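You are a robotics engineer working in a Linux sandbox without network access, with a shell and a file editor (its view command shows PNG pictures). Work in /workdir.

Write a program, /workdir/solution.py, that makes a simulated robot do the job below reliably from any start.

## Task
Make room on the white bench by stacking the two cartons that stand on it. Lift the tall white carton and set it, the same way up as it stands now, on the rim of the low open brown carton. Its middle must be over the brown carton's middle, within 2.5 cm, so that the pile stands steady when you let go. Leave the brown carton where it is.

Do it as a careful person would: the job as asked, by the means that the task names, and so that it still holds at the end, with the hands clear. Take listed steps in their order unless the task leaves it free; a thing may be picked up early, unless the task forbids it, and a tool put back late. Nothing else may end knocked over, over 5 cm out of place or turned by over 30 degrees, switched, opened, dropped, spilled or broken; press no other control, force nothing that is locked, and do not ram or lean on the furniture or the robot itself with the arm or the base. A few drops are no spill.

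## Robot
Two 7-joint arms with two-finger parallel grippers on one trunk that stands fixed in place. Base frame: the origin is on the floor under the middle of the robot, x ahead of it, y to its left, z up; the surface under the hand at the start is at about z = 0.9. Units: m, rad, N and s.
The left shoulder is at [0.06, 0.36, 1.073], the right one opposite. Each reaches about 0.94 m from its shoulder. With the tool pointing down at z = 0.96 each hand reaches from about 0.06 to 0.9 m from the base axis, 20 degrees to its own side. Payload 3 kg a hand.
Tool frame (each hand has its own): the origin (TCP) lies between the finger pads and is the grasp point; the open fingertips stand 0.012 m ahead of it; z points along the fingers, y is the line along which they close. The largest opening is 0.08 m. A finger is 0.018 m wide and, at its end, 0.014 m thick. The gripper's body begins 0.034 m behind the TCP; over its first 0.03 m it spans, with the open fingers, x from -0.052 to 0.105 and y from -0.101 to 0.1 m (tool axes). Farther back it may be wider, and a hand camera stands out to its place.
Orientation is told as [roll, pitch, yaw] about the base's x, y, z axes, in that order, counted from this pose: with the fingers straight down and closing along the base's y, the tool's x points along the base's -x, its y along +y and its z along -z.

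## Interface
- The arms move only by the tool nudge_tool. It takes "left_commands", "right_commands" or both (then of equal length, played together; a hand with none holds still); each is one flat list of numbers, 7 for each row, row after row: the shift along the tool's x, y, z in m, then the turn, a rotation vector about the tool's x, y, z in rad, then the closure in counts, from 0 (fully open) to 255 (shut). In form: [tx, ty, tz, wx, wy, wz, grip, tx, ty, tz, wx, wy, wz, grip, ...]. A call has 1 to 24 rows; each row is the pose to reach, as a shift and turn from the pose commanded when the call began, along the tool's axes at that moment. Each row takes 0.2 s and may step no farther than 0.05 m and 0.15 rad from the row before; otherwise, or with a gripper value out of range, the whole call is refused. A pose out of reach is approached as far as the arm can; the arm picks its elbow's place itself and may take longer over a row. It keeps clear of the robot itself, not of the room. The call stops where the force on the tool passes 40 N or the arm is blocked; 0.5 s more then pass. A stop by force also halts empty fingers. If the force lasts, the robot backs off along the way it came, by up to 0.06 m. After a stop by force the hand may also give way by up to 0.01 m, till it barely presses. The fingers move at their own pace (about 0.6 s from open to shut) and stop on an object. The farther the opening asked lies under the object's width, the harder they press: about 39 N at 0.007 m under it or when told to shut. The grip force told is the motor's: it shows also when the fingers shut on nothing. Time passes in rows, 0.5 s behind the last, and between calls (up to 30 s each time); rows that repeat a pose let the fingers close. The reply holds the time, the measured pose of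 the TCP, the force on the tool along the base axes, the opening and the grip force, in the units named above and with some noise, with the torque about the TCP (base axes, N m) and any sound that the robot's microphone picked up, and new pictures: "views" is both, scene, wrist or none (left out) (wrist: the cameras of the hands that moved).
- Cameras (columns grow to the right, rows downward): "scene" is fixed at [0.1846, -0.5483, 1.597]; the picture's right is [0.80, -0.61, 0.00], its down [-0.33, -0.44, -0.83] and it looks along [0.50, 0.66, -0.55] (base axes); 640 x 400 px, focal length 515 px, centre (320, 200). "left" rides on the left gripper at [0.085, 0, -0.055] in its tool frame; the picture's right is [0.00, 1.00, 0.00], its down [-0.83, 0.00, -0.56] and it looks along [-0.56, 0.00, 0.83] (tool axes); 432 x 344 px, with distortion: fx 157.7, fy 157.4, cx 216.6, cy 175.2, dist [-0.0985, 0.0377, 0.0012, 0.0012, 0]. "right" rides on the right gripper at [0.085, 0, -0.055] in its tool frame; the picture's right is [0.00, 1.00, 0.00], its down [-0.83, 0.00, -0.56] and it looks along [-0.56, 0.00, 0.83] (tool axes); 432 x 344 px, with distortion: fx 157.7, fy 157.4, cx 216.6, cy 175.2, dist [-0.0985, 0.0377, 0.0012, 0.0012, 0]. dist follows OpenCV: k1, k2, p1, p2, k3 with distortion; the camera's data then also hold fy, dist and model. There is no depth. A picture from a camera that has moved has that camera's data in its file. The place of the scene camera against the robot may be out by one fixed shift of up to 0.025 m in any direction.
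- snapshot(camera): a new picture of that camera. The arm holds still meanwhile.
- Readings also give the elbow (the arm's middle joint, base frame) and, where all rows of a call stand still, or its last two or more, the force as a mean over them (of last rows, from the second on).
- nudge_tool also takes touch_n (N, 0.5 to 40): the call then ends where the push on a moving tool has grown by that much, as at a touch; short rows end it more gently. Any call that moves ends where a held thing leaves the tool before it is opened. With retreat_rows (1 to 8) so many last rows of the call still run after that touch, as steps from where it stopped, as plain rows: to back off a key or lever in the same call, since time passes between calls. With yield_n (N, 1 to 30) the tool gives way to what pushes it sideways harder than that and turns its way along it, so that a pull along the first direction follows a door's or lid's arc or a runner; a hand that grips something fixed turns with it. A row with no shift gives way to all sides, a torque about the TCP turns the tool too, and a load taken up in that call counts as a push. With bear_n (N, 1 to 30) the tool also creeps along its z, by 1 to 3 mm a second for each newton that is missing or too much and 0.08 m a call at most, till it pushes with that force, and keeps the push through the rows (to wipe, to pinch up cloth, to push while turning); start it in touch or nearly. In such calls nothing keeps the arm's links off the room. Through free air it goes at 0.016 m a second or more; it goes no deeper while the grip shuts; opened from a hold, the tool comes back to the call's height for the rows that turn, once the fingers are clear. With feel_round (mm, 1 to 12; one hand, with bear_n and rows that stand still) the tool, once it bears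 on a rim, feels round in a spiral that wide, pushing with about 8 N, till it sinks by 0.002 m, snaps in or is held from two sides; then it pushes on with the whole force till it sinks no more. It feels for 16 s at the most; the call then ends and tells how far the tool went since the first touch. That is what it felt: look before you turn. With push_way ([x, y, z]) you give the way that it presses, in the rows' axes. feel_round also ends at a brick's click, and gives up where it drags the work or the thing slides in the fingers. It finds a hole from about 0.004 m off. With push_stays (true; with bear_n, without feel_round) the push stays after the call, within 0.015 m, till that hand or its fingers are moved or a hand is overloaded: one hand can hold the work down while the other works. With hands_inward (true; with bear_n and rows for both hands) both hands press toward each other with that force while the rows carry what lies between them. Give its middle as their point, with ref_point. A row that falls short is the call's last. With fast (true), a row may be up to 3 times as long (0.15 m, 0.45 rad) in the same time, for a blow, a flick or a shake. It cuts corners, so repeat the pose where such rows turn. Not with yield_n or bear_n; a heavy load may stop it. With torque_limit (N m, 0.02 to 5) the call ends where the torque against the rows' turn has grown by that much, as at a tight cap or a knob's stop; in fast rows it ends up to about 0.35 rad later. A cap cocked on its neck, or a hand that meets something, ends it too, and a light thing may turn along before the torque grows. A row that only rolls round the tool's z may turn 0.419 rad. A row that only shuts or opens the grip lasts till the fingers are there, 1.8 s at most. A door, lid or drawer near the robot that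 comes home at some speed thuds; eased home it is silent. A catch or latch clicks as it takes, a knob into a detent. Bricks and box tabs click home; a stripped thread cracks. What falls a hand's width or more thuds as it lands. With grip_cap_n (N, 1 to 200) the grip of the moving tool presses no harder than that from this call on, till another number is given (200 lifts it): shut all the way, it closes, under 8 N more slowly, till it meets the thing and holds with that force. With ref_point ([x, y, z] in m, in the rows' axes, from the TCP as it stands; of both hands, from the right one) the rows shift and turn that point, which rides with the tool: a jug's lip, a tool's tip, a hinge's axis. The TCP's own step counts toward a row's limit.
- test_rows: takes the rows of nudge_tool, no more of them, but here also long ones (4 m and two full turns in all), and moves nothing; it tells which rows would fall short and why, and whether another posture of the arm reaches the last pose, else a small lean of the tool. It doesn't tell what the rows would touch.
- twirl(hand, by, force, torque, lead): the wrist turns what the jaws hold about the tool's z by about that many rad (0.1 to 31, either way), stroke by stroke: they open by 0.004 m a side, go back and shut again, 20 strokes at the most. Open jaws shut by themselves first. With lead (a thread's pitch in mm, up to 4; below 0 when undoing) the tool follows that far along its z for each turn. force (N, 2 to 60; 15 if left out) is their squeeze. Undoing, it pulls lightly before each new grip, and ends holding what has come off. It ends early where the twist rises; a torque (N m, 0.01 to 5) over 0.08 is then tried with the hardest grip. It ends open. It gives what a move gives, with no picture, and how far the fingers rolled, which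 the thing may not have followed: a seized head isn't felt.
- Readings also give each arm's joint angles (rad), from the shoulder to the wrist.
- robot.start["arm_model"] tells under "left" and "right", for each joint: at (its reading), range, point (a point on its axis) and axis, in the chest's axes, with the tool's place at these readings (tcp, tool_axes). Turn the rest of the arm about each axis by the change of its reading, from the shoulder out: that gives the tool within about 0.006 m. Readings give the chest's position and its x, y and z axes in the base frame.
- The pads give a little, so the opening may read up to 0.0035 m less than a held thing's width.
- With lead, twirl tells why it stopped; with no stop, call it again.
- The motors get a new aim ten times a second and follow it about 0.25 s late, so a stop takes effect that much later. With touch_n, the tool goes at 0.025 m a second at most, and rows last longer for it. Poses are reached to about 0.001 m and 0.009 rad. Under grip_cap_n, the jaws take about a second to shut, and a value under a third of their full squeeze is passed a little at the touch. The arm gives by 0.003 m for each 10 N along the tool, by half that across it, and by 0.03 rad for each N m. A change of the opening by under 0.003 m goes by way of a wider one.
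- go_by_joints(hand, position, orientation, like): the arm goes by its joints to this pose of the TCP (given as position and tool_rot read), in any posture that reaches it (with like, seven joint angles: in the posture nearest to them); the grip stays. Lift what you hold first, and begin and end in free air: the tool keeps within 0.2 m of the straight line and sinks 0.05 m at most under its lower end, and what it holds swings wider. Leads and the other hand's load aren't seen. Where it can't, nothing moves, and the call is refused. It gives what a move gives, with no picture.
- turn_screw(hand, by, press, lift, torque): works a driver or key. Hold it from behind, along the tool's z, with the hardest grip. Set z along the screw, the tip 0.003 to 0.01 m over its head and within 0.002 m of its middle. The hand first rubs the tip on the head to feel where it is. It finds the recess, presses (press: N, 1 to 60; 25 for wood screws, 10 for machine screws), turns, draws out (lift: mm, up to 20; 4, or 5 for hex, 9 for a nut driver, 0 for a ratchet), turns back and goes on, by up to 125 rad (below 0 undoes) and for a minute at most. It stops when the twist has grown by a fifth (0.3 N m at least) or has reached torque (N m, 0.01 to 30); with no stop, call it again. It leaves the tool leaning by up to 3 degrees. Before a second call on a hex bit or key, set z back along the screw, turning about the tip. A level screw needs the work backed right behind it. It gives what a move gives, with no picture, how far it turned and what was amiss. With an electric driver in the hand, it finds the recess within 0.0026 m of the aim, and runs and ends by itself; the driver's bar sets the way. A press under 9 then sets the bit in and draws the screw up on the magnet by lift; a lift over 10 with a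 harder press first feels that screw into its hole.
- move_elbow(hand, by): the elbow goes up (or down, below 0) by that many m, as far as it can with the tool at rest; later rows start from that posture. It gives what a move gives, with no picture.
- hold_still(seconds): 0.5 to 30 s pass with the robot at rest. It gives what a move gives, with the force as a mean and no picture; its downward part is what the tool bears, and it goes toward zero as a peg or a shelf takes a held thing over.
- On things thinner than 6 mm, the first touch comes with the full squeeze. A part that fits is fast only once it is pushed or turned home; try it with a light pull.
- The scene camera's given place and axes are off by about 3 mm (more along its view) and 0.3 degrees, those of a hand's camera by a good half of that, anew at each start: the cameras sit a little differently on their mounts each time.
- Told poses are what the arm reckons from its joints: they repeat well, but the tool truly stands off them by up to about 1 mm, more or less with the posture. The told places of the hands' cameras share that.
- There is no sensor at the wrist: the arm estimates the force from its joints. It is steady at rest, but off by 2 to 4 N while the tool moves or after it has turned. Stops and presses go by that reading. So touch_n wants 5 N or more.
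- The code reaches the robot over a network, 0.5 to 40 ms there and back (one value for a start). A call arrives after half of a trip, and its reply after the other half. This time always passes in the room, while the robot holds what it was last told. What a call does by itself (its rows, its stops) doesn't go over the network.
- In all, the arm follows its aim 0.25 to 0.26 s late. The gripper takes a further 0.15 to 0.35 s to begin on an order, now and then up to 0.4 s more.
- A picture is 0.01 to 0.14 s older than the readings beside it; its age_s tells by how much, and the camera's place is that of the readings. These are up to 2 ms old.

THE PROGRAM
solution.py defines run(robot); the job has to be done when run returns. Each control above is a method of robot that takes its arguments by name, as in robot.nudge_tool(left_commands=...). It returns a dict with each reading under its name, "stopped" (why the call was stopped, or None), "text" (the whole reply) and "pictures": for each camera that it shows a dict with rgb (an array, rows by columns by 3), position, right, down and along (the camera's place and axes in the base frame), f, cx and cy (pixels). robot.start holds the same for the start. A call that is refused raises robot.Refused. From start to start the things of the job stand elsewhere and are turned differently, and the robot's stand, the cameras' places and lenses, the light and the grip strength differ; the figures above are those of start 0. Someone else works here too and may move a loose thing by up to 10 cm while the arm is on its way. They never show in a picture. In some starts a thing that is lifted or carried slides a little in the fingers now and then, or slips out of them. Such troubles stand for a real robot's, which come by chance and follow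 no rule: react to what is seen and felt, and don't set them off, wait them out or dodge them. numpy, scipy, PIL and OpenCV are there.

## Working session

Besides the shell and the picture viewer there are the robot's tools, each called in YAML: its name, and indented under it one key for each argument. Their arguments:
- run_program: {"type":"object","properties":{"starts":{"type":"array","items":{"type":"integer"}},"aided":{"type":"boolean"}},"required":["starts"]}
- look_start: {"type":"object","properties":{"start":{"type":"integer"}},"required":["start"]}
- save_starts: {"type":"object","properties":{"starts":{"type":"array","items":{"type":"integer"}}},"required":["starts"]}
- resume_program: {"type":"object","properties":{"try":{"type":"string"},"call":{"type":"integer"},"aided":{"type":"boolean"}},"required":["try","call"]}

Start 0 reads:
clock: 0.0
left_position: [0.5631, 0.3605, 1.325]
left_tool_rot: [0.0, 0.0, 0.0]
left_wrist_force: [0.0, 0.0, 0.0]
left_moment: [0.0, 0.0, 0.0]
left_grip_width: 0.08
left_gripper_force: 0.0
left_joint angles: [0.019, -0.112, -0.017, 1.541, -0.002, 1.712, 0.0]
left_elbow: [0.107, 0.361, 1.396]
right_position: [0.4781, -0.0807, 1.3246]
right_tool_rot: [0.0, 0.0, 0.0]
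right_wrist_force: [0.0, 0.0, 0.0]
right_moment: [0.0, 0.0, 0.0]
right_grip_width: 0.08
right_gripper_force: 0.0
right_joint angles: [0.485, -0.115, 0.094, 1.546, 0.01, 1.71, 0.579]
right_elbow: [0.0959, -0.332, 1.3963]
chest position: [-0.0001, -0.0, 1.073]
chest axes: [[1.0, 0.0, 0.0], [0.0, 1.0, 0.0], [0.0, 0.0, 1.0]]
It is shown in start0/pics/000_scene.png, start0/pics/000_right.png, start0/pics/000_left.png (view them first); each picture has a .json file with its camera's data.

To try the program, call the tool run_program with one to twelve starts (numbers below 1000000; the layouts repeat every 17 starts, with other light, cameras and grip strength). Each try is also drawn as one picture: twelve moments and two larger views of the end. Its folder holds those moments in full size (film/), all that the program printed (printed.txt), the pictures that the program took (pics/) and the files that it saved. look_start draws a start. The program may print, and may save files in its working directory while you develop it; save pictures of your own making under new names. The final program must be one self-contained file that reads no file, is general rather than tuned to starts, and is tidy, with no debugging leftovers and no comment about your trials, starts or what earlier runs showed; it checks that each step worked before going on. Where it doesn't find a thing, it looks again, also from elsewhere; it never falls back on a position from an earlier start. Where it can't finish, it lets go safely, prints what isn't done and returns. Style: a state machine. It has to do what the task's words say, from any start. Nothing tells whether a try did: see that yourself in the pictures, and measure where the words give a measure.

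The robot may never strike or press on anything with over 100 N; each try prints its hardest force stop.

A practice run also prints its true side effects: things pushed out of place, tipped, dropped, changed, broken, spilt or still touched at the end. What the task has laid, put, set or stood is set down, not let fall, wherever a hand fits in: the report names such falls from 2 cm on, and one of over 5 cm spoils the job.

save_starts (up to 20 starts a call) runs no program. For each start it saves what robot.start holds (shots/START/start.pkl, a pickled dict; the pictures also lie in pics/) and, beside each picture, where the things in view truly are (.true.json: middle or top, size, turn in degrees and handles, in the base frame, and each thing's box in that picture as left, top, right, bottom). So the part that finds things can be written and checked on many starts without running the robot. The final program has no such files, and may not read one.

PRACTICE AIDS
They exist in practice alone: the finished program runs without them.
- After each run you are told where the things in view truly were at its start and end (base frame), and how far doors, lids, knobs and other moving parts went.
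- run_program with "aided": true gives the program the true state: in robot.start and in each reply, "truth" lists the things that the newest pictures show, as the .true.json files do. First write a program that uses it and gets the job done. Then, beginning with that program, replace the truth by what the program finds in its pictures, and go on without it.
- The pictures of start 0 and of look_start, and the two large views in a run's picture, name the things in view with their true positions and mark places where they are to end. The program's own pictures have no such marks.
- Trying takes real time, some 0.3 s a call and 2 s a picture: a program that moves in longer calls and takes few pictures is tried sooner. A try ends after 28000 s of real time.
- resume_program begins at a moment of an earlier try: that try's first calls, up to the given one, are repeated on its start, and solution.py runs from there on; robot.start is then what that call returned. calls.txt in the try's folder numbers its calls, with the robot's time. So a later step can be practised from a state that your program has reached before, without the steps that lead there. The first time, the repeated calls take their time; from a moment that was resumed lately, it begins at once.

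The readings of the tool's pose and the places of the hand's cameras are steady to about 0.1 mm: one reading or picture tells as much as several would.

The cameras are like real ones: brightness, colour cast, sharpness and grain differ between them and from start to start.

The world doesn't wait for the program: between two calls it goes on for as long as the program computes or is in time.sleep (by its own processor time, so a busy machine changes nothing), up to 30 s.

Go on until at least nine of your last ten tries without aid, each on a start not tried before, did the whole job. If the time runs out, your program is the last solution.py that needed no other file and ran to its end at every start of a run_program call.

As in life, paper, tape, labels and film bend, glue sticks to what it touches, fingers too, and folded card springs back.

```bash
cd /workdir; ls -laR . | head -50; cat start0/pics/*.json; nproc; free -g; python3 -c "import cv2, scipy, numpy; print(cv2.__version__, scipy.__version__, numpy.__version__)"
```

```text
.:
total 16
drwxr-xr-x  4 agent agent 4096 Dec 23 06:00 .
drwxr-xr-x 22 root  root  4096 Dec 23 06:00 ..
drwxr-xr-x  2 agent agent 4096 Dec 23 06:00 pics
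drwxr-xr-x  3 agent agent 4096 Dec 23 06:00 start0

./pics:
total 8
drwxr-xr-x 2 agent agent 4096 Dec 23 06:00 .
drwxr-xr-x 4 agent agent 4096 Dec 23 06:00 ..

./start0:
total 12
drwxr-xr-x 3 agent agent 4096 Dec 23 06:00 .
drwxr-xr-x 4 agent agent 4096 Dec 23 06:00 ..
drwxr-xr-x 2 agent agent 4096 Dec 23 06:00 pics

./start0/pics:
total 752
drwxr-xr-x 2 agent agent   4096 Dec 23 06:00 .
drwxr-xr-x 3 agent agent   4096 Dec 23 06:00 ..
-rw-r--r-- 1 agent agent    270 Jan  1  1970 000_left.json
-rw-r--r-- 1 agent agent 189182 Jan  1  1970 000_left.png
-rw-r--r-- 1 agent agent    274 Jan  1  1970 000_right.json
-rw-r--r-- 1 agent agent 191478 Jan  1  1970 000_right.png
-rw-r--r-- 1 agent agent    196 Jan  1  1970 000_scene.json
-rw-r--r-- 1 agent agent 360472 Jan  1  1970 000_scene.png
{"position": [0.4799, 0.3613, 1.3793], "right": [-0.0009, 1.0, 0.0], "down": [0.8266, 0.0008, 0.5628], "along": [0.5628, 0.0005, -0.8266], "f": 157.7, "cx": 216.6, "cy": 175.2, "fy": 157.4, "dist": [-0.0985, 0.0377, 0.0012, 0.0012, 0], "model": "radial", "age_s": 0.038}{"position": [0.3925, -0.0808, 1.3795], "right": [-0.0015, 1.0, 0.0006], "down": [0.8262, 0.0008, 0.5633], "along": [0.5633, 0.0014, -0.8262], "f": 157.7, "cx": 216.6, "cy": 175.2, "fy": 157.4, "dist": [-0.0985, 0.0377, 0.0012, 0.0012, 0], "model": "radial", "age_s": 0.034}{"position": [0.1846, -0.5483, 1.597], "right": [0.7959, -0.6054, 0.0], "down": [-0.3349, -0.4403, -0.833], "along": [0.5043, 0.663, -0.5532], "f": 515.1, "cx": 320.0, "cy": 200.0, "age_s": 0.036}2
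               total        used        free      shared  buff/cache   available
Mem:               3           0           3           0           0           3
Swap:              0           0           0
4.12.0 1.16.1 2.3.5
```

View /workdir/start0/pics/000_scene.png

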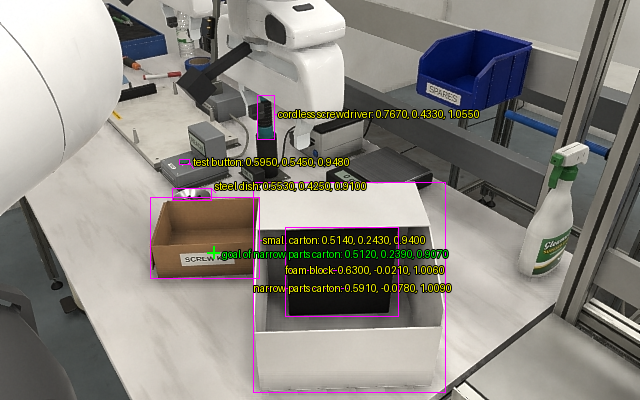

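View /workdir/start0/pics/000_left.png

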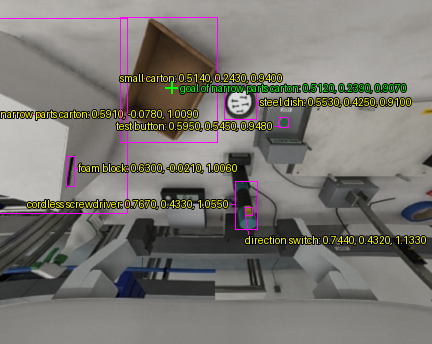

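View /workdir/start0/pics/000_right.png

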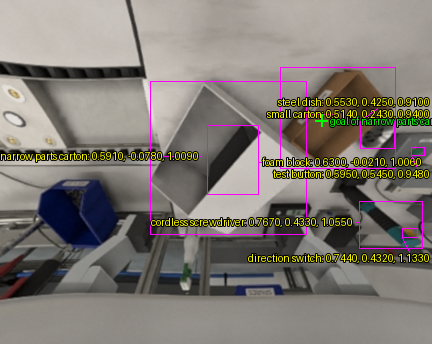

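save_starts:
  starts: [0,1,2,3,4,5,6,7,8,9,10,11,12,13,14,15,16]

```text
shots/0: start.pkl, pics/000_scene.true.json, pics/000_right.true.json, pics/000_left.true.json
shots/1: start.pkl, pics/000_scene.true.json, pics/000_right.true.json, pics/000_left.true.json
shots/2: start.pkl, pics/000_scene.true.json, pics/000_right.true.json, pics/000_left.true.json
shots/3: start.pkl, pics/000_scene.true.json, pics/000_right.true.json, pics/000_left.true.json
shots/4: start.pkl, pics/000_scene.true.json, pics/000_right.true.json, pics/000_left.true.json
shots/5: start.pkl, pics/000_scene.true.json, pics/000_right.true.json, pics/000_left.true.json
shots/6: start.pkl, pics/000_scene.true.json, pics/000_right.true.json, pics/000_left.true.json
shots/7: start.pkl, pics/000_scene.true.json, pics/000_right.true.json, pics/000_left.true.json
shots/8: start.pkl, pics/000_scene.true.json, pics/000_right.true.json, pics/000_left.true.json
shots/9: start.pkl, pics/000_scene.true.json, pics/000_right.true.json, pics/000_left.true.json
shots/10: start.pkl, pics/000_scene.true.json, pics/000_right.true.json, pics/000_left.true.json
shots/11: start.pkl, pics/000_scene.true.json, pics/000_right.true.json, pics/000_left.true.json
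shots/12: start.pkl, pics/000_scene.true.json, pics/000_right.true.json, pics/000_left.true.json
shots/13: start.pkl, pics/000_scene.true.json, pics/000_right.true.json, pics/000_left.true.json
shots/14: start.pkl, pics/000_scene.true.json, pics/000_right.true.json, pics/000_left.true.json
shots/15: start.pkl, pics/000_scene.true.json, pics/000_right.true.json, pics/000_left.true.json
shots/16: start.pkl, pics/000_scene.true.json, pics/000_right.true.json, pics/000_left.true.json
```

```bash
cd /workdir; ls -R shots/0; cat shots/0/pics/*.true.json; python3 -c "
import pickle
d=pickle.load(open('shots/0/start.pkl','rb'))
for k,v in d.items():
    if k=='pictures':
        for c,p in v.items(): print(c,{a:(b.shape if hasattr(b,'shape') and b.ndim>1 else b) for a,b in p.items()})
    else: print(k,repr(v))
"
```

```text
shots/0:
pics
start.pkl

shots/0/pics:
000_left.json
000_left.png
000_left.true.json
000_right.json
000_right.png
000_right.true.json
000_scene.json
000_scene.png
000_scene.true.json
{"time_s": 0.0, "things": [{"name": "narrow parts carton", "centre": [0.591, -0.078, 1.009], "size": [0.265, 0.25, 0.218], "yaw": 145.0, "tilt": 0, "foot_top_z": [0.9, 1.118], "box": [-37, 18, 127, 213]}, {"name": "small carton", "centre": [0.514, 0.243, 0.94], "size": [0.217, 0.158, 0.08], "yaw": -33.0, "tilt": 0, "foot_top_z": [0.9, 0.98], "box": [120, 17, 217, 142]}, {"name": "direction switch", "centre": [0.744, 0.432, 1.133], "moves": "turns", "axis": [0.0, -1.0, -0.01], "pivot": [0.747, 0.432, 1.132], "now": -12.0, "shut_open": [-12.0, 12.0], "box": [245, 207, 252, 215]}, {"name": "cordless screwdriver", "centre": [0.767, 0.433, 1.055], "size": [0.038, 0.038, 0.195], "yaw": -90.0, "tilt": 1, "foot_top_z": [0.956, 1.153], "handles": [[0.767, 0.433, 1.077]], "box": [235, 181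, 257, 229]}, {"name": "foam block", "centre": [0.63, -0.021, 1.006], "size": [0.18, 0.088, 0.206], "yaw": 145.0, "tilt": 0, "foot_top_z": [0.903, 1.109], "box": [66, 156, 74, 186]}, {"name": "test button", "centre": [0.595, 0.545, 0.948], "moves": "slides", "axis": [0.0, 0.0, -1.0], "now": -0.0, "shut_open": [0.0, 0.003], "box": [279, 117, 288, 127]}, {"name": "steel dish", "centre": [0.553, 0.425, 0.91], "size": [0.088, 0.086, 0.019], "yaw": -90.0, "tilt": 0, "foot_top_z": [0.9, 0.919], "box": [224, 86, 256, 119]}]}{"time_s": 0.0, "things": [{"name": "narrow parts carton", "centre": [0.591, -0.078, 1.009], "size": [0.265, 0.25, 0.218], "yaw": 145.0, "tilt": 0, "foot_top_z": [0.9, 1.118], "box": [150, 81, 306, 234]}, {"name": "small carton", "centre": [0.514, 0.243, 0.94], "size": [0.217, 0.158, 0.08], "yaw": -33.0, "tilt": 0, "foot_top_z": [0.9, 0.98], "box": [280, 67, 395, 168]}, {"name": "direction switch", "centre": [0.744, 0.432, 1.133], "moves": "turns", "axis": [0.0, -1.0, -0.01], "pivot": [0.747, 0.432, 1.132], "now": -12.0, "shut_open": [-12.0, 12.0], "box": [402, 228, 417, 237]}, {"name": "cordless screwdriver", "centre": [0.767, 0.433, 1.055], "size": [0.038, 0.038, 0.195], "yaw": -90.0, "tilt": 1, "foot_top_z": [0.956, 1.153], "handles": [[0.767, 0.433, 1.077]], "box": [359, 201, 422, 248]}, {"name": "foam block", "centre": [0.63, -0.021, 1.006], "size": [0.18, 0.088, 0.206], "yaw": 145.0, "tilt": 0, "foot_top_z": [0.903, 1.109], "box": [207, 125, 258, 194]}, {"name": "test button", "centre": [0.595, 0.545, 0.948], "moves": "slides", "axis": [0.0, 0.0, -1.0], "now": -0.0, "shut_open": [0.0, 0.003], "box": [411, 147, 424, 155]}, {"name": "steel dish", "centre": [0.553, 0.425, 0.91], "size": [0.088, 0.086, 0.019], "yaw": -90.0, "tilt": 0, "foot_top_z": [0.9, 0.919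], "box": [360, 121, 394, 148]}]}{"time_s": 0.0, "things": [{"name": "narrow parts carton", "centre": [0.591, -0.078, 1.009], "size": [0.265, 0.25, 0.218], "yaw": 145.0, "tilt": 0, "foot_top_z": [0.9, 1.118], "box": [253, 182, 445, 392]}, {"name": "small carton", "centre": [0.514, 0.243, 0.94], "size": [0.217, 0.158, 0.08], "yaw": -33.0, "tilt": 0, "foot_top_z": [0.9, 0.98], "box": [150, 197, 259, 278]}, {"name": "direction switch", "centre": [0.744, 0.432, 1.133], "moves": "turns", "axis": [0.0, -1.0, -0.01], "pivot": [0.747, 0.432, 1.132], "now": -12.0, "shut_open": [-12.0, 12.0]}, {"name": "cordless screwdriver", "centre": [0.767, 0.433, 1.055], "size": [0.038, 0.038, 0.195], "yaw": -90.0, "tilt": 1, "foot_top_z": [0.956, 1.153], "handles": [[0.767, 0.433, 1.077]], "box": [257, 95, 274, 139]}, {"name": "foam block", "centre": [0.63, -0.021, 1.006], "size": [0.18, 0.088, 0.206], "yaw": 145.0, "tilt": 0, "foot_top_z": [0.903, 1.109], "box": [285, 227, 398, 316]}, {"name": "test button", "centre": [0.595, 0.545, 0.948], "moves": "slides", "axis": [0.0, 0.0, -1.0], "now": -0.0, "shut_open": [0.0, 0.003], "box": [179, 159, 189, 164]}, {"name": "steel dish", "centre": [0.553, 0.425, 0.91], "size": [0.088, 0.086, 0.019], "yaw": -90.0, "tilt": 0, "foot_top_z": [0.9, 0.919], "box": [172, 188, 211, 200]}]}stopped None
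text 'clock: 0.0\nleft_position: [0.5631, 0.3605, 1.325]\nleft_tool_rot: [0.0, 0.0, 0.0]\nleft_wrist_force: [0.0, 0.0, 0.0]\nleft_moment: [0.0, 0.0, 0.0]\nleft_grip_width: 0.08\nleft_gripper_force: 0.0\nleft_joint angles: [0.019, -0.112, -0.017, 1.541, -0.002, 1.712, 0.0]\nleft_elbow: [0.107, 0.361, 1.396]\nright_position: [0.4781, -0.0807, 1.3246]\nright_tool_rot: [0.0, 0.0, 0.0]\nright_wrist_force: [0.0, 0.0, 0.0]\nright_moment: [0.0, 0.0, 0.0]\nright_grip_width: 0.08\nright_gripper_force: 0.0\nright_joint angles: [0.485, -0.115, 0.094, 1.546, 0.01, 1.71, 0.579]\nright_elbow: [0.0959, -0.332, 1.3963]\nchest position: [-0.0001, -0.0, 1.073]\nchest axes: [[1.0, 0.0, 0.0], [0.0, 1.0, 0.0], [0.0, 0.0, 1.0]]'
clock 0.0
left_position [0.5631, 0.3605, 1.325]
left_tool_rot [0.0, 0.0, 0.0]
left_wrist_force [0.0, 0.0, 0.0]
left_moment [0.0, 0.0, 0.0]
left_grip_width 0.08
left_gripper_force 0.0
left_joint angles [0.019, -0.112, -0.017, 1.541, -0.002, 1.712, 0.0]
left_elbow [0.107, 0.361, 1.396]
right_position [0.4781, -0.0807, 1.3246]
right_tool_rot [0.0, 0.0, 0.0]
right_wrist_force [0.0, 0.0, 0.0]
right_moment [0.0, 0.0, 0.0]
right_grip_width 0.08
right_gripper_force 0.0
right_joint angles [0.485, -0.115, 0.094, 1.546, 0.01, 1.71, 0.579]
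right_elbow [0.0959, -0.332, 1.3963]
chest position [-0.0001, -0.0, 1.073]
chest axes [[1.0, 0.0, 0.0], [0.0, 1.0, 0.0], [0.0, 0.0, 1.0]]
scene {'position': array([ 0.1846, -0.5483,  1.597 ]), 'right': array([ 0.7959, -0.6054,  0.    ]), 'down': array([-0.3349, -0.4403, -0.833 ]), 'along': array([ 0.5043,  0.663 , -0.5532]), 'f': 515.1, 'cx': 320.0, 'cy': 200.0, 'age_s': 0.036, 'rgb': (400, 640, 3)}
right {'position': array([ 0.3925, -0.0808,  1.3795]), 'right': array([-1.5e-03,  1.0e+00,  6.0e-04]), 'down': array([8.262e-01, 8.000e-04, 5.633e-01]), 'along': array([ 0.5633,  0.0014, -0.8262]), 'f': 157.7, 'cx': 216.6, 'cy': 175.2, 'fy': 157.4, 'dist': array([-0.0985,  0.0377,  0.0012,  0.0012,  0.    ]), 'model': 'radial', 'age_s': 0.034, 'rgb': (344, 432, 3)}
left {'position': array([0.4799, 0.3613, 1.3793]), 'right': array([-9.e-04,  1.e+00,  0.e+00]), 'down': array([8.266e-01, 8.000e-04, 5.628e-01]), 'along': array([ 5.628e-01,  5.000e-04, -8.266e-01]), 'f': 157.7, 'cx': 216.6, 'cy': 175.2, 'fy': 157.4, 'dist': array([-0.0985,  0.0377,  0.0012,  0.0012,  0.    ]), 'model': 'radial', 'age_s': 0.038, 'rgb': (344, 432, 3)}
arm_model {'left': {'at': [0.01902, -0.11205, -0.01833, 1.54147, -0.00209, 1.71182, 0.00052], 'range': [[-2.86234, 2.86234], [-1.72788, 1.72788], [-2.86234, 2.86234], [0.10472, 3.03687], [-2.86234, 2.86234], [-0.57596, 3.12414], [-3.64774, 2.07694]], 'point': [[0.06, 0.36, 0.0], [0.06, 0.36, 0.0], [0.0247, 0.3607, 0.314], [0.1067, 0.3606, 0.3232], [0.4752, 0.3606, 0.459], [0.4752, 0.3606, 0.459], [0.5632, 0.3606, 0.352]], 'axis': [[0.0, 0.0, -1.0], [0.019, 0.9998, 0.0], [0.1118, -0.0021, -0.9937], [0.0008, 1.0, -0.0021], [-0.99, 0.0005, -0.1409], [0.0005, 1.0, 0.0001], [-0.0002, -0.0001, 1.0]], 'slides': [False, False, False, False, False, False, False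], 'tcp': [0.5632, 0.3606, 0.252], 'tool_axes': [[-1.0, -0.0001, -0.0002], [-0.0001, 1.0, 0.0001], [0.0002, 0.0001, -1.0]]}, 'right': {'at': [0.48555, -0.11537, 0.09372, 1.54601, 0.01117, 1.70972, 0.57945], 'range': [[-2.86234, 2.86234], [-1.72788, 1.72788], [-2.86234, 2.86234], [0.10472, 3.03687], [-2.86234, 2.86234], [-0.57596, 3.12414], [-3.64774, 2.07694]], 'point': [[0.06, -0.36, 0.0], [0.06, -0.36, 0.0], [0.0278, -0.377, 0.3139], [0.0964, -0.3321, 0.3234], [0.4043, -0.1292, 0.4585], [0.4043, -0.1292, 0.4585], [0.478, -0.0809, 0.3516]], 'axis': [[0.0, 0.0, 1.0], [-0.4667, 0.8844, 0.0], [-0.1018, -0.0537, 0.9934], [-0.5469, 0.8372, -0.0108], [0.8282, 0.5428, 0.1392], [-0.5482, 0.8364, 0.0002], [0.0005, 0.0006, -1.0]], 'slides': [False, False, False, False, False, False, False], 'tcp': [0.478, -0.0808, 0.2516], 'tool_axes': [[-1.0, -0.0007, -0.0005], [-0.0007, 1.0, 0.0006], [0.0005, 0.0006, -1.0]]}}
```

```bash
cd /workdir; python3 -c "
import json,pickle,cv2,numpy as np
for s in range(17):
    T={}
    for c in ['scene','left','right']:
        for t in json.load(open(f'shots/{s}/pics/000_{c}.true.json'))['things']: T[t['name']]=t
    d=pickle.load(open(f'shots/{s}/start.pkl','rb'))
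    print(s,d['left_position'],d['right_position'],d['left_tool_rot'],d['right_tool_rot'],d['pictures']['scene']['position'],d['pictures']['scene']['along'],d['pictures']['scene']['f'],d['chest position'])
    for n,t in T.items():
        if 'size' in t: print('    ',n,t['centre'],t['size'],t['yaw'],t['foot_top_z'])
ims=[cv2.imread(f'shots/{s}/pics/000_scene.png') for s in range(17)]
for k in range(3):
    sub=ims[k*6:(k+1)*6]
    while len(sub)<6: sub.append(np.zeros_like(ims[0]))
    cv2.imwrite(f'pics/m_scene{k}.png',np.vstack([np.hstack(sub[i*2:i*2+2]) for i in range(3)]))
"
```

```text
0 [0.5631, 0.3605, 1.325] [0.4781, -0.0807, 1.3246] [0.0, 0.0, 0.0] [0.0, 0.0, 0.0] [ 0.1846 -0.5483  1.597 ] [ 0.5043  0.663  -0.5532] 515.1 [-0.0001, -0.0, 1.073]
     narrow parts carton [0.591, -0.078, 1.009] [0.265, 0.25, 0.218] 145.0 [0.9, 1.118]
     small carton [0.514, 0.243, 0.94] [0.217, 0.158, 0.08] -33.0 [0.9, 0.98]
     cordless screwdriver [0.767, 0.433, 1.055] [0.038, 0.038, 0.195] -90.0 [0.956, 1.153]
     foam block [0.63, -0.021, 1.006] [0.18, 0.088, 0.206] 145.0 [0.903, 1.109]
     steel dish [0.553, 0.425, 0.91] [0.088, 0.086, 0.019] -90.0 [0.9, 0.919]
1 [0.6102, 0.2636, 1.2927] [0.6282, -0.1553, 1.2426] [0.0, 0.0, 0.0] [0.0, 0.0, 0.0] [0.3174 0.6128 1.5465] [ 0.2855 -0.7367 -0.613 ] 517.6 [-0.0, -0.0002, 1.0729]
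     narrow parts carton [0.478, -0.086, 1.009] [0.265, 0.25, 0.218] 95.0 [0.9, 1.118]
     small carton [0.656, 0.181, 0.94] [0.217, 0.158, 0.08] -12.0 [0.9, 0.98]
     foam block [0.547, -0.08, 1.006] [0.18, 0.088, 0.206] 95.0 [0.903, 1.109]
     cordless screwdriver [0.867, 0.433, 1.055] [0.038, 0.038, 0.195] -90.0 [0.956, 1.153]
     steel dish [0.625, 0.425, 0.91] [0.088, 0.086, 0.019] -90.0 [0.9, 0.919]
2 [0.5323, 0.2409, 1.2408] [0.4581, -0.1605, 1.3247] [0.0, 0.0, 0.0] [0.0, 0.0, 0.0] [0.7937 0.4074 1.7935] [-0.2696 -0.5196 -0.8107] 486.0 [-0.0001, 0.0002, 1.0732]
     narrow parts carton [0.643, -0.133, 1.009] [0.265, 0.25, 0.218] -3.0 [0.9, 1.118]
     small carton [0.564, 0.176, 0.94] [0.217, 0.158, 0.08] -122.0 [0.9, 0.98]
     cordless screwdriver [0.767, 0.383, 1.055] [0.038, 0.038, 0.195] -90.0 [0.956, 1.153]
     foam block [0.639, -0.202, 1.006] [0.18, 0.088, 0.206] -3.0 [0.903, 1.109]
     steel dish [0.66, 0.375, 0.91] [0.088, 0.086, 0.019] -90.0 [0.9, 0.919]
3 [0.5041, 0.2727, 1.2291] [0.4777, -0.2038, 1.2723] [0.0, 0.0, 0.0] [0.0, 0.002, 0.0] [0.845  1.0155 1.7268] [-0.2025 -0.8241 -0.5291] 549.5 [-0.0, 0.0001, 1.0729]
     narrow parts carton [0.742, -0.163, 1.009] [0.265, 0.25, 0.218] 18.0 [0.9, 1.118]
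     small carton [0.604, 0.184, 0.94] [0.217, 0.158, 0.08] 110.0 [0.9, 0.98]
     black screw [0.636, 0.376, 0.907] [0.01, 0.009, 0.02] 175.0 [0.9, 0.915]
     steel dish [0.613, 0.375, 0.91] [0.088, 0.086, 0.019] -90.0 [0.9, 0.919]
     foam block [0.763, -0.229, 1.006] [0.18, 0.088, 0.206] 18.0 [0.903, 1.109]
     cordless screwdriver [0.867, 0.383, 1.055] [0.038, 0.038, 0.195] -90.0 [0.956, 1.153]
4 [0.4722, 0.2094, 1.2781] [0.4464, -0.2589, 1.2551] [0.0, 0.0, 0.002] [0.0, 0.0, 0.0] [0.7602 0.5388 1.5499] [-0.299  -0.7574 -0.5805] 549.5 [-0.0001, -0.0, 1.0729]
     narrow parts carton [0.575, -0.144, 1.009] [0.265, 0.25, 0.218] -3.0 [0.9, 1.118]
     small carton [0.528, 0.111, 0.94] [0.217, 0.158, 0.08] -4.0 [0.9, 0.98]
     foam block [0.571, -0.213, 1.006] [0.18, 0.088, 0.206] -3.0 [0.903, 1.109]
     cordless screwdriver [0.817, 0.333, 1.055] [0.038, 0.038, 0.195] -90.0 [0.956, 1.153]
5 [0.4984, 0.2907, 1.2463] [0.5653, -0.2644, 1.2656] [0.0, 0.0, -0.002] [0.0, 0.0, 0.0] [ 0.7022 -0.5051  1.7508] [-0.1811  0.5695 -0.8018] 394.9 [-0.0002, -0.0, 1.0729]
     narrow parts carton [0.566, -0.144, 1.009] [0.265, 0.25, 0.218] 132.0 [0.9, 1.118]
     small carton [0.579, 0.181, 0.94] [0.217, 0.158, 0.08] 177.0 [0.9, 0.98]
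     foam block [0.617, -0.098, 1.006] [0.18, 0.088, 0.206] 132.0 [0.903, 1.109]
     cordless screwdriver [0.767, 0.383, 1.055] [0.038, 0.038, 0.195] -90.0 [0.956, 1.153]
     steel dish [0.521, 0.375, 0.91] [0.088, 0.086, 0.019] -90.0 [0.9, 0.919]
6 [0.5898, 0.3198, 1.2287] [0.5771, -0.2029, 1.3156] [0.0, -0.005, -0.002] [0.0, 0.002, 0.0] [0.838  0.5925 1.6667] [-0.2976 -0.6866 -0.6634] 485.4 [0.0, 0.0, 1.0731]
     narrow parts carton [0.633, -0.104, 1.009] [0.265, 0.25, 0.218] -44.0 [0.9, 1.118]
     small carton [0.583, 0.213, 0.94] [0.217, 0.158, 0.08] 151.0 [0.9, 0.98]
     foam block [0.585, -0.154, 1.006] [0.18, 0.088, 0.206] -44.0 [0.903, 1.109]
     black screw [0.488, 0.433, 0.907] [0.01, 0.009, 0.02] 165.0 [0.9, 0.915]
     cordless screwdriver [0.867, 0.433, 1.055] [0.038, 0.038, 0.195] -90.0 [0.956, 1.153]
     steel dish [0.503, 0.425, 0.91] [0.088, 0.086, 0.019] -90.0 [0.9, 0.919]
7 [0.4654, 0.1368, 1.3292] [0.4716, -0.2559, 1.2891] [0.0, 0.0, 0.0] [0.0, 0.0, 0.0] [0.8149 0.3457 1.7691] [-0.2944 -0.5228 -0.8   ] 494.8 [-0.0, -0.0001, 1.0731]
     narrow parts carton [0.608, -0.249, 1.009] [0.265, 0.25, 0.218] 14.0 [0.9, 1.118]
     small carton [0.609, 0.097, 0.94] [0.217, 0.158, 0.08] -56.0 [0.9, 0.98]
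     foam block [0.625, -0.316, 1.006] [0.18, 0.088, 0.206] 14.0 [0.903, 1.109]
8 [0.4614, 0.232, 1.2662] [0.5705, -0.2683, 1.2593] [0.0, 0.0, 0.0] [0.0, 0.0, 0.002] [0.7035 0.4863 1.6761] [-0.1924 -0.5967 -0.7791] 525.7 [0.0, -0.0002, 1.0728]
     narrow parts carton [0.6, -0.108, 1.009] [0.265, 0.25, 0.218] 0.0 [0.9, 1.118]
     small carton [0.634, 0.151, 0.94] [0.217, 0.158, 0.08] 21.0 [0.9, 0.98]
     foam block [0.6, -0.177, 1.006] [0.18, 0.088, 0.206] 0.0 [0.903, 1.109]
     steel dish [0.589, 0.375, 0.91] [0.088, 0.086, 0.019] -90.0 [0.9, 0.919]
     cordless screwdriver [0.817, 0.383, 1.055] [0.038, 0.038, 0.195] -90.0 [0.956, 1.153]
9 [0.4564, 0.1646, 1.2741] [0.6081, -0.34, 1.3145] [0.0, 0.0, 0.0] [-0.002, 0.0, -0.002] [ 0.9701 -0.6184  2.0456] [-0.3116  0.4824 -0.8187] 549.5 [0.0001, -0.0, 1.0731]
     narrow parts carton [0.582, -0.241, 1.009] [0.265, 0.25, 0.218] 172.0 [0.9, 1.118]
     small carton [0.751, 0.049, 0.94] [0.217, 0.158, 0.08] -84.0 [0.9, 0.98]
     foam block [0.591, -0.173, 1.006] [0.18, 0.088, 0.206] 172.0 [0.903, 1.109]
10 [0.5139, 0.2831, 1.2813] [0.6103, -0.2555, 1.2434] [0.0, 0.0, 0.0] [0.0, 0.0, 0.001] [ 0.5885 -0.595   1.6343] [-0.1426  0.7498 -0.6461] 537.3 [-0.0001, -0.0, 1.073]
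     narrow parts carton [0.446, -0.131, 1.009] [0.265, 0.25, 0.218] -178.0 [0.9, 1.118]
     small carton [0.759, 0.138, 0.94] [0.217, 0.158, 0.08] 89.0 [0.9, 0.98]
     foam block [0.443, -0.062, 1.006] [0.18, 0.088, 0.206] -178.0 [0.903, 1.109]
     cordless screwdriver [0.817, 0.433, 1.055] [0.038, 0.038, 0.195] -90.0 [0.956, 1.153]
     steel dish [0.645, 0.373, 0.91] [0.088, 0.086, 0.019] -90.0 [0.9, 0.919]
11 [0.4556, 0.1661, 1.3274] [0.5565, -0.3156, 1.2384] [0.0, 0.0, 0.0] [-0.002, 0.0, 0.002] [ 0.0124 -0.8432  1.7916] [ 0.4782  0.6768 -0.5597] 549.5 [0.0002, 0.0, 1.0729]
     narrow parts carton [0.548, -0.191, 1.009] [0.265, 0.25, 0.218] 162.0 [0.9, 1.118]
     small carton [0.585, 0.135, 0.94] [0.217, 0.158, 0.08] 109.0 [0.9, 0.98]
     foam block [0.569, -0.125, 1.006] [0.18, 0.088, 0.206] 162.0 [0.903, 1.109]
12 [0.5771, 0.2036, 1.2475] [0.5065, -0.1671, 1.3185] [0.0, -0.002, -0.002] [0.0, -0.002, 0.0] [ 0.3314 -0.6342  1.6668] [ 0.1961  0.7152 -0.6708] 549.5 [0.0, 0.0001, 1.073]
     narrow parts carton [0.459, -0.188, 1.009] [0.265, 0.25, 0.218] 135.0 [0.9, 1.118]
     small carton [0.573, 0.166, 0.94] [0.217, 0.158, 0.08] 117.0 [0.9, 0.98]
     foam block [0.508, -0.14, 1.006] [0.18, 0.088, 0.206] 135.0 [0.903, 1.109]
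     cordless screwdriver [0.817, 0.383, 1.055] [0.038, 0.038, 0.195] -90.0 [0.956, 1.153]
     black screw [0.556, 0.39, 0.907] [0.01, 0.009, 0.02] 177.0 [0.9, 0.915]
     steel dish [0.552, 0.375, 0.91] [0.088, 0.086, 0.019] -90.0 [0.9, 0.919]
13 [0.4722, 0.2267, 1.2886] [0.4897, -0.2149, 1.2835] [0.0, 0.0, 0.0] [0.0, 0.0, -0.002] [ 1.0805 -0.2714  1.5971] [-0.6994  0.3482 -0.6242] 549.5 [0.0002, -0.0001, 1.073]
     narrow parts carton [0.572, -0.129, 1.009] [0.265, 0.25, 0.218] -175.0 [0.9, 1.118]
     small carton [0.618, 0.2, 0.94] [0.217, 0.158, 0.08] 144.0 [0.9, 0.98]
     foam block [0.566, -0.061, 1.006] [0.18, 0.088, 0.206] -175.0 [0.903, 1.109]
     black screw [0.56, 0.44, 0.907] [0.01, 0.009, 0.02] 177.0 [0.9, 0.915]
     steel dish [0.556, 0.425, 0.91] [0.088, 0.086, 0.019] -90.0 [0.9, 0.919]
14 [0.4674, 0.1306, 1.2777] [0.5329, -0.2275, 1.283] [0.0, 0.0, 0.0] [0.0, 0.0, 0.0] [ 1.006  -0.0133  1.7341] [-0.6011 -0.1175 -0.7905] 496.0 [-0.0001, -0.0, 1.073]
     narrow parts carton [0.51, -0.193, 1.009] [0.265, 0.25, 0.218] -60.0 [0.9, 1.118]
     small carton [0.601, 0.126, 0.94] [0.217, 0.158, 0.08] -157.0 [0.9, 0.98]
     foam block [0.451, -0.228, 1.006] [0.18, 0.088, 0.206] -60.0 [0.903, 1.109]
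     black screw [0.506, 0.34, 0.907] [0.01, 0.009, 0.02] 177.0 [0.9, 0.915]
     steel dish [0.502, 0.325, 0.91] [0.088, 0.086, 0.019] -90.0 [0.9, 0.919]
15 [0.5739, 0.2836, 1.258] [0.5238, -0.2752, 1.2559] [0.0, -0.002, 0.0] [0.0, 0.0, 0.0] [0.7449 0.5408 1.7456] [-0.1056 -0.5943 -0.7973] 525.9 [-0.0001, -0.0, 1.0729]
     narrow parts carton [0.745, -0.143, 1.009] [0.265, 0.25, 0.218] 51.0 [0.9, 1.118]
     small carton [0.665, 0.173, 0.94] [0.217, 0.158, 0.08] 80.0 [0.9, 0.98]
     cordless screwdriver [0.767, 0.433, 1.055] [0.038, 0.038, 0.195] -90.0 [0.956, 1.153]
     steel dish [0.622, 0.425, 0.91] [0.088, 0.086, 0.019] -90.0 [0.9, 0.919]
     foam block [0.798, -0.186, 1.006] [0.18, 0.088, 0.206] 51.0 [0.903, 1.109]
16 [0.4796, 0.2247, 1.2815] [0.6512, -0.2559, 1.221] [0.002, 0.002, 0.0] [0.0, 0.0, 0.0] [0.5595 0.6799 1.9844] [ 0.0121 -0.6045 -0.7965] 549.5 [-0.0002, 0.0001, 1.0728]
     narrow parts carton [0.558, -0.174, 1.009] [0.265, 0.25, 0.218] 67.0 [0.9, 1.118]
     small carton [0.577, 0.116, 0.94] [0.217, 0.158, 0.08] -165.0 [0.9, 0.98]
     foam block [0.621, -0.201, 1.006] [0.18, 0.088, 0.206] 67.0 [0.903, 1.109]
     cordless screwdriver [0.767, 0.383, 1.055] [0.038, 0.038, 0.195] -90.0 [0.956, 1.153]
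     steel dish [0.475, 0.375, 0.91] [0.088, 0.086, 0.019] -90.0 [0.9, 0.919]
     spray bottle [1.01, -0.24, 1.035] [0.111, 0.058, 0.27] 0.0 [0.9, 1.17]
```

View /workdir/pics/m_scene0.png

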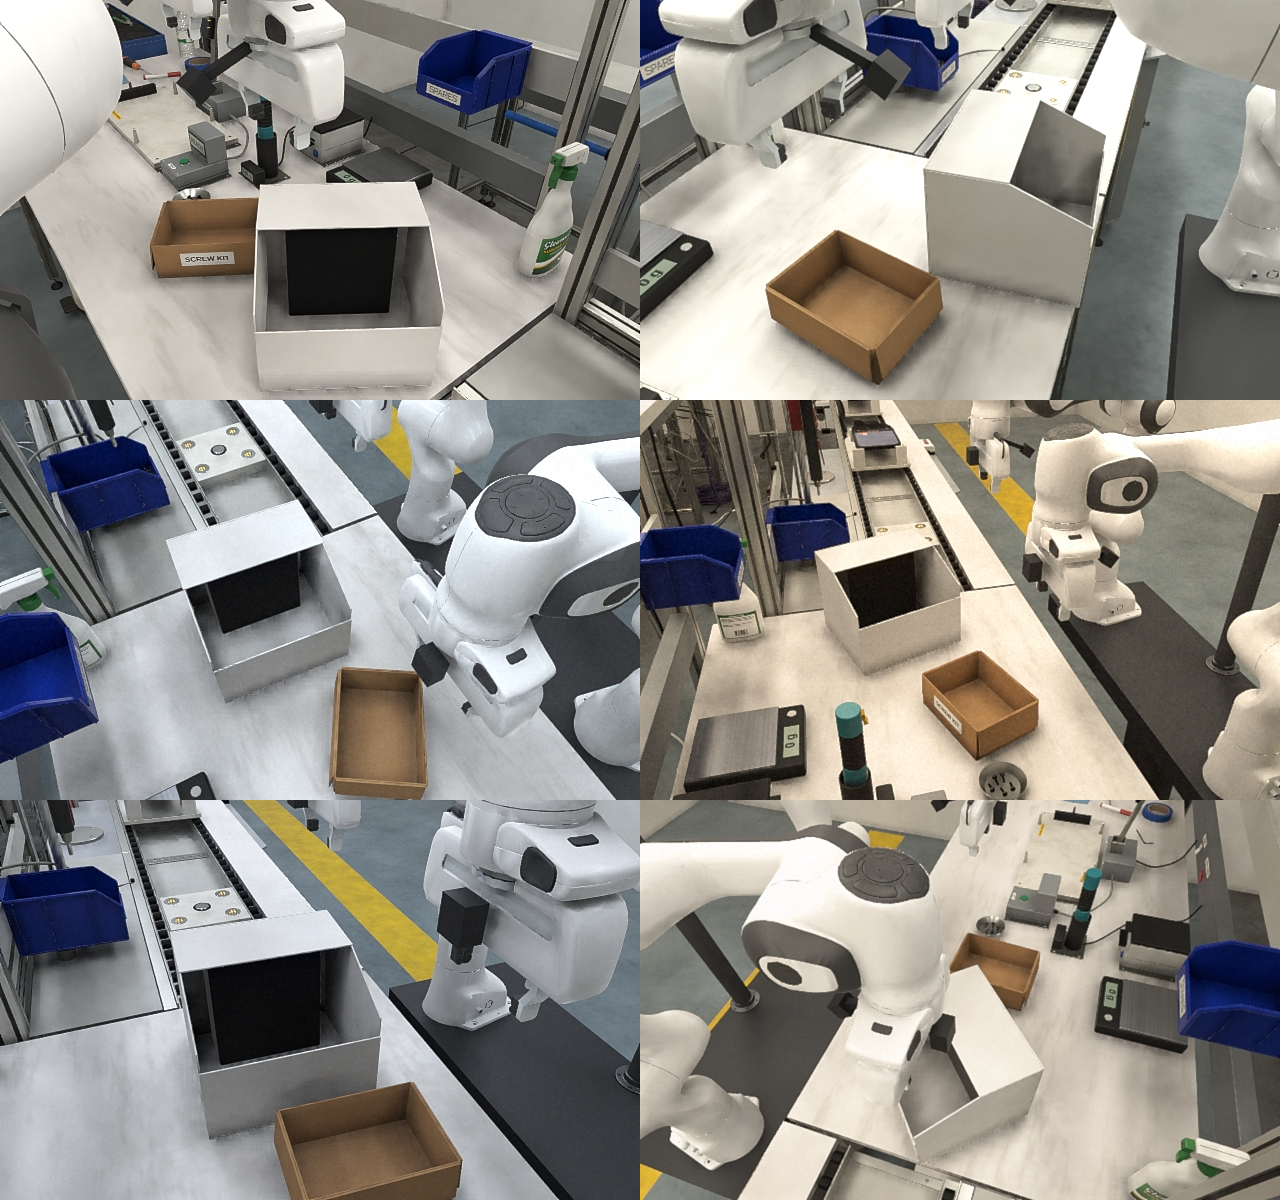

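View /workdir/pics/m_scene1.png

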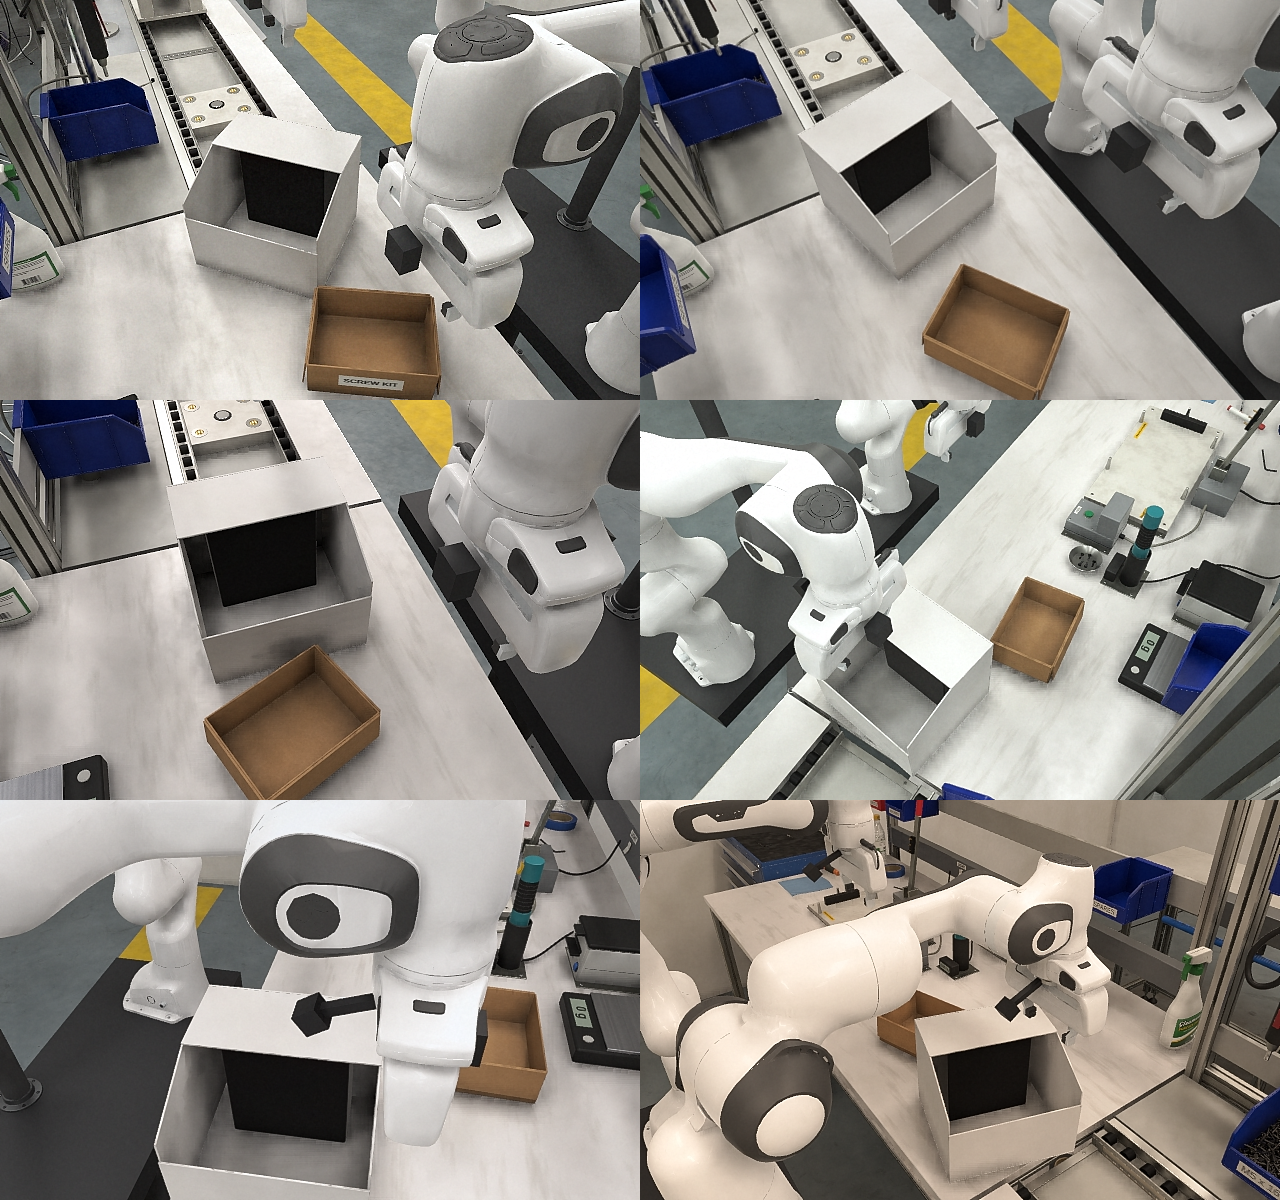

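View /workdir/pics/m_scene2.png

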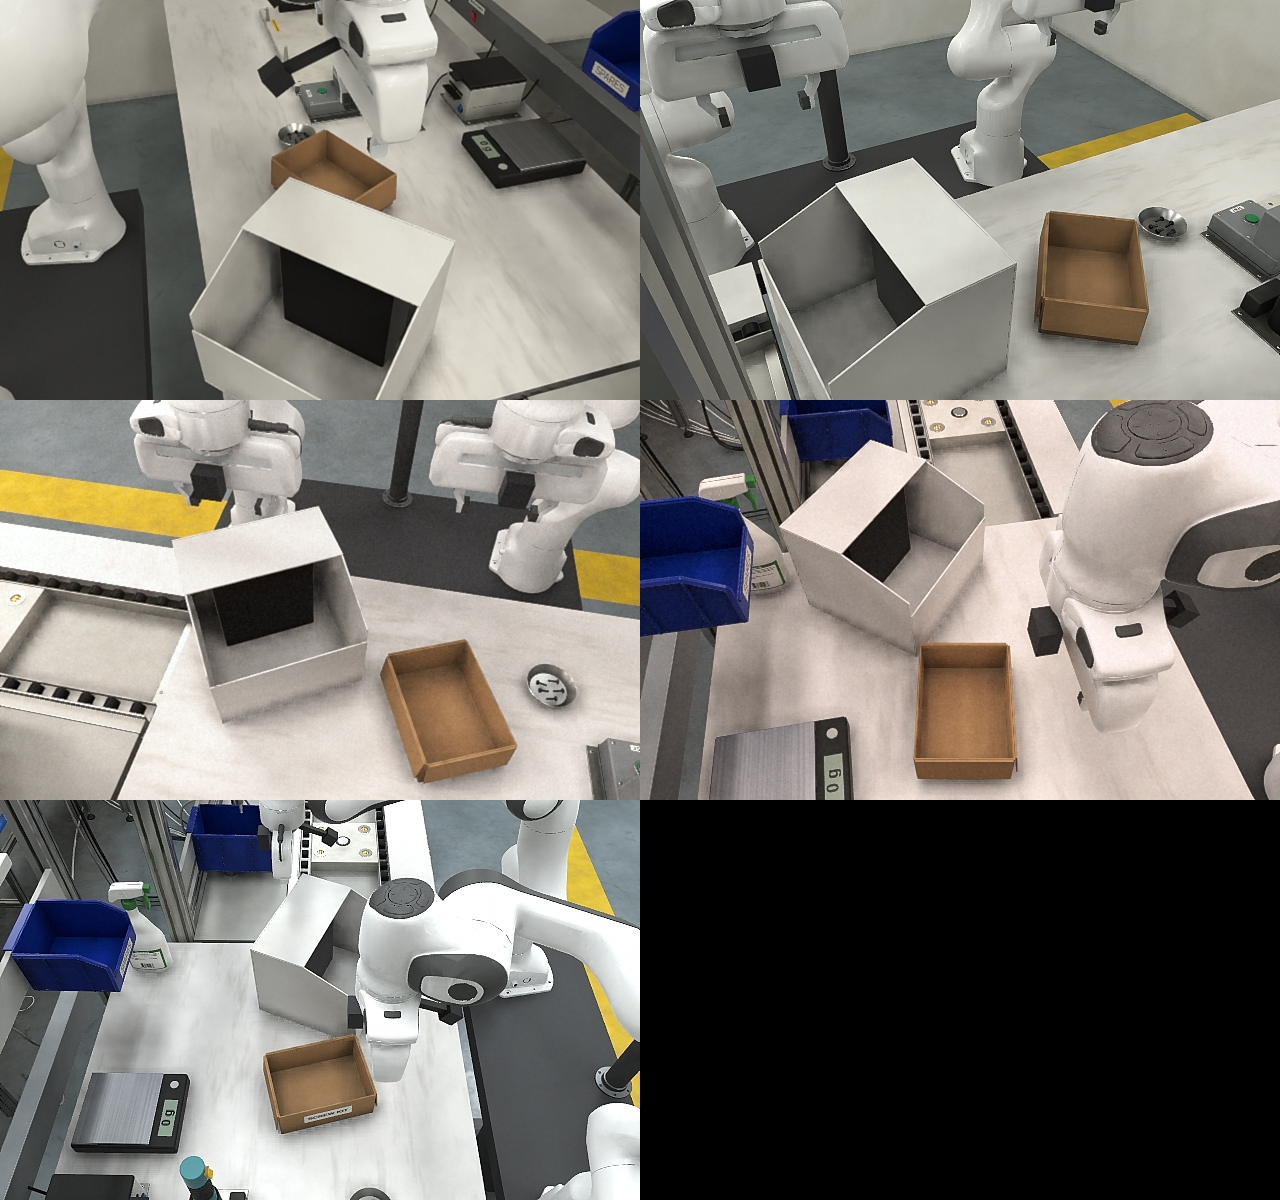

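```bash
cd /workdir; mkdir -p dev; cat > dev/common.py <<'EOF'
import json,pickle,cv2,numpy as np
def truth(s):
    T={}
    for c in ['scene','left','right']:
        for t in json.load(open(f'/workdir/shots/{s}/pics/000_{c}.true.json'))['things']: T[t['name']]=t
    return T
def start(s): return pickle.load(open(f'/workdir/shots/{s}/start.pkl','rb'))
def project(cam,P):
    R=np.array([cam['right'],cam['down'],cam['along']])
    q=(np.asarray(P)-cam['position'])@R.T
    x=q[...,0]/q[...,2];y=q[...,1]/q[...,2]
    if 'dist' in cam:
        k1,k2,p1,p2,k3=cam['dist'];r2=x*x+y*y;g=1+k1*r2+k2*r2*r2+k3*r2**3
        x,y=x*g+2*p1*x*y+p2*(r2+2*x*x),y*g+p1*(r2+2*y*y)+2*p2*x*y
    return np.stack([cam['f']*x+cam['cx'],cam.get('fy',cam['f'])*y+cam['cy']],-1)
def place(P,x,y,yaw,z=0.9):
    c,s=np.cos(yaw),np.sin(yaw)
    return np.asarray(P)@np.array([[c,s,0],[-s,c,0],[0,0,1]])+[x,y,z]
EOF
python3 -c "
import cv2,numpy as np
ims=[cv2.imread(f'shots/{s}/pics/000_right.png') for s in range(12)]
cv2.imwrite('pics/m_right.png',np.vstack([np.hstack(ims[i*3:i*3+3]) for i in range(4)]))
ims=[cv2.imread(f'shots/{s}/pics/000_left.png') for s in range(12)]
cv2.imwrite('pics/m_left.png',np.vstack([np.hstack(ims[i*3:i*3+3]) for i in range(4)]))
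im=cv2.imread('shots/13/pics/000_scene.png')[130:400,90:540]
cv2.imwrite('pics/z13.png',cv2.resize(im,None,fx=3,fy=3,interpolation=cv2.INTER_CUBIC))
"
```

```text
(no output)
```

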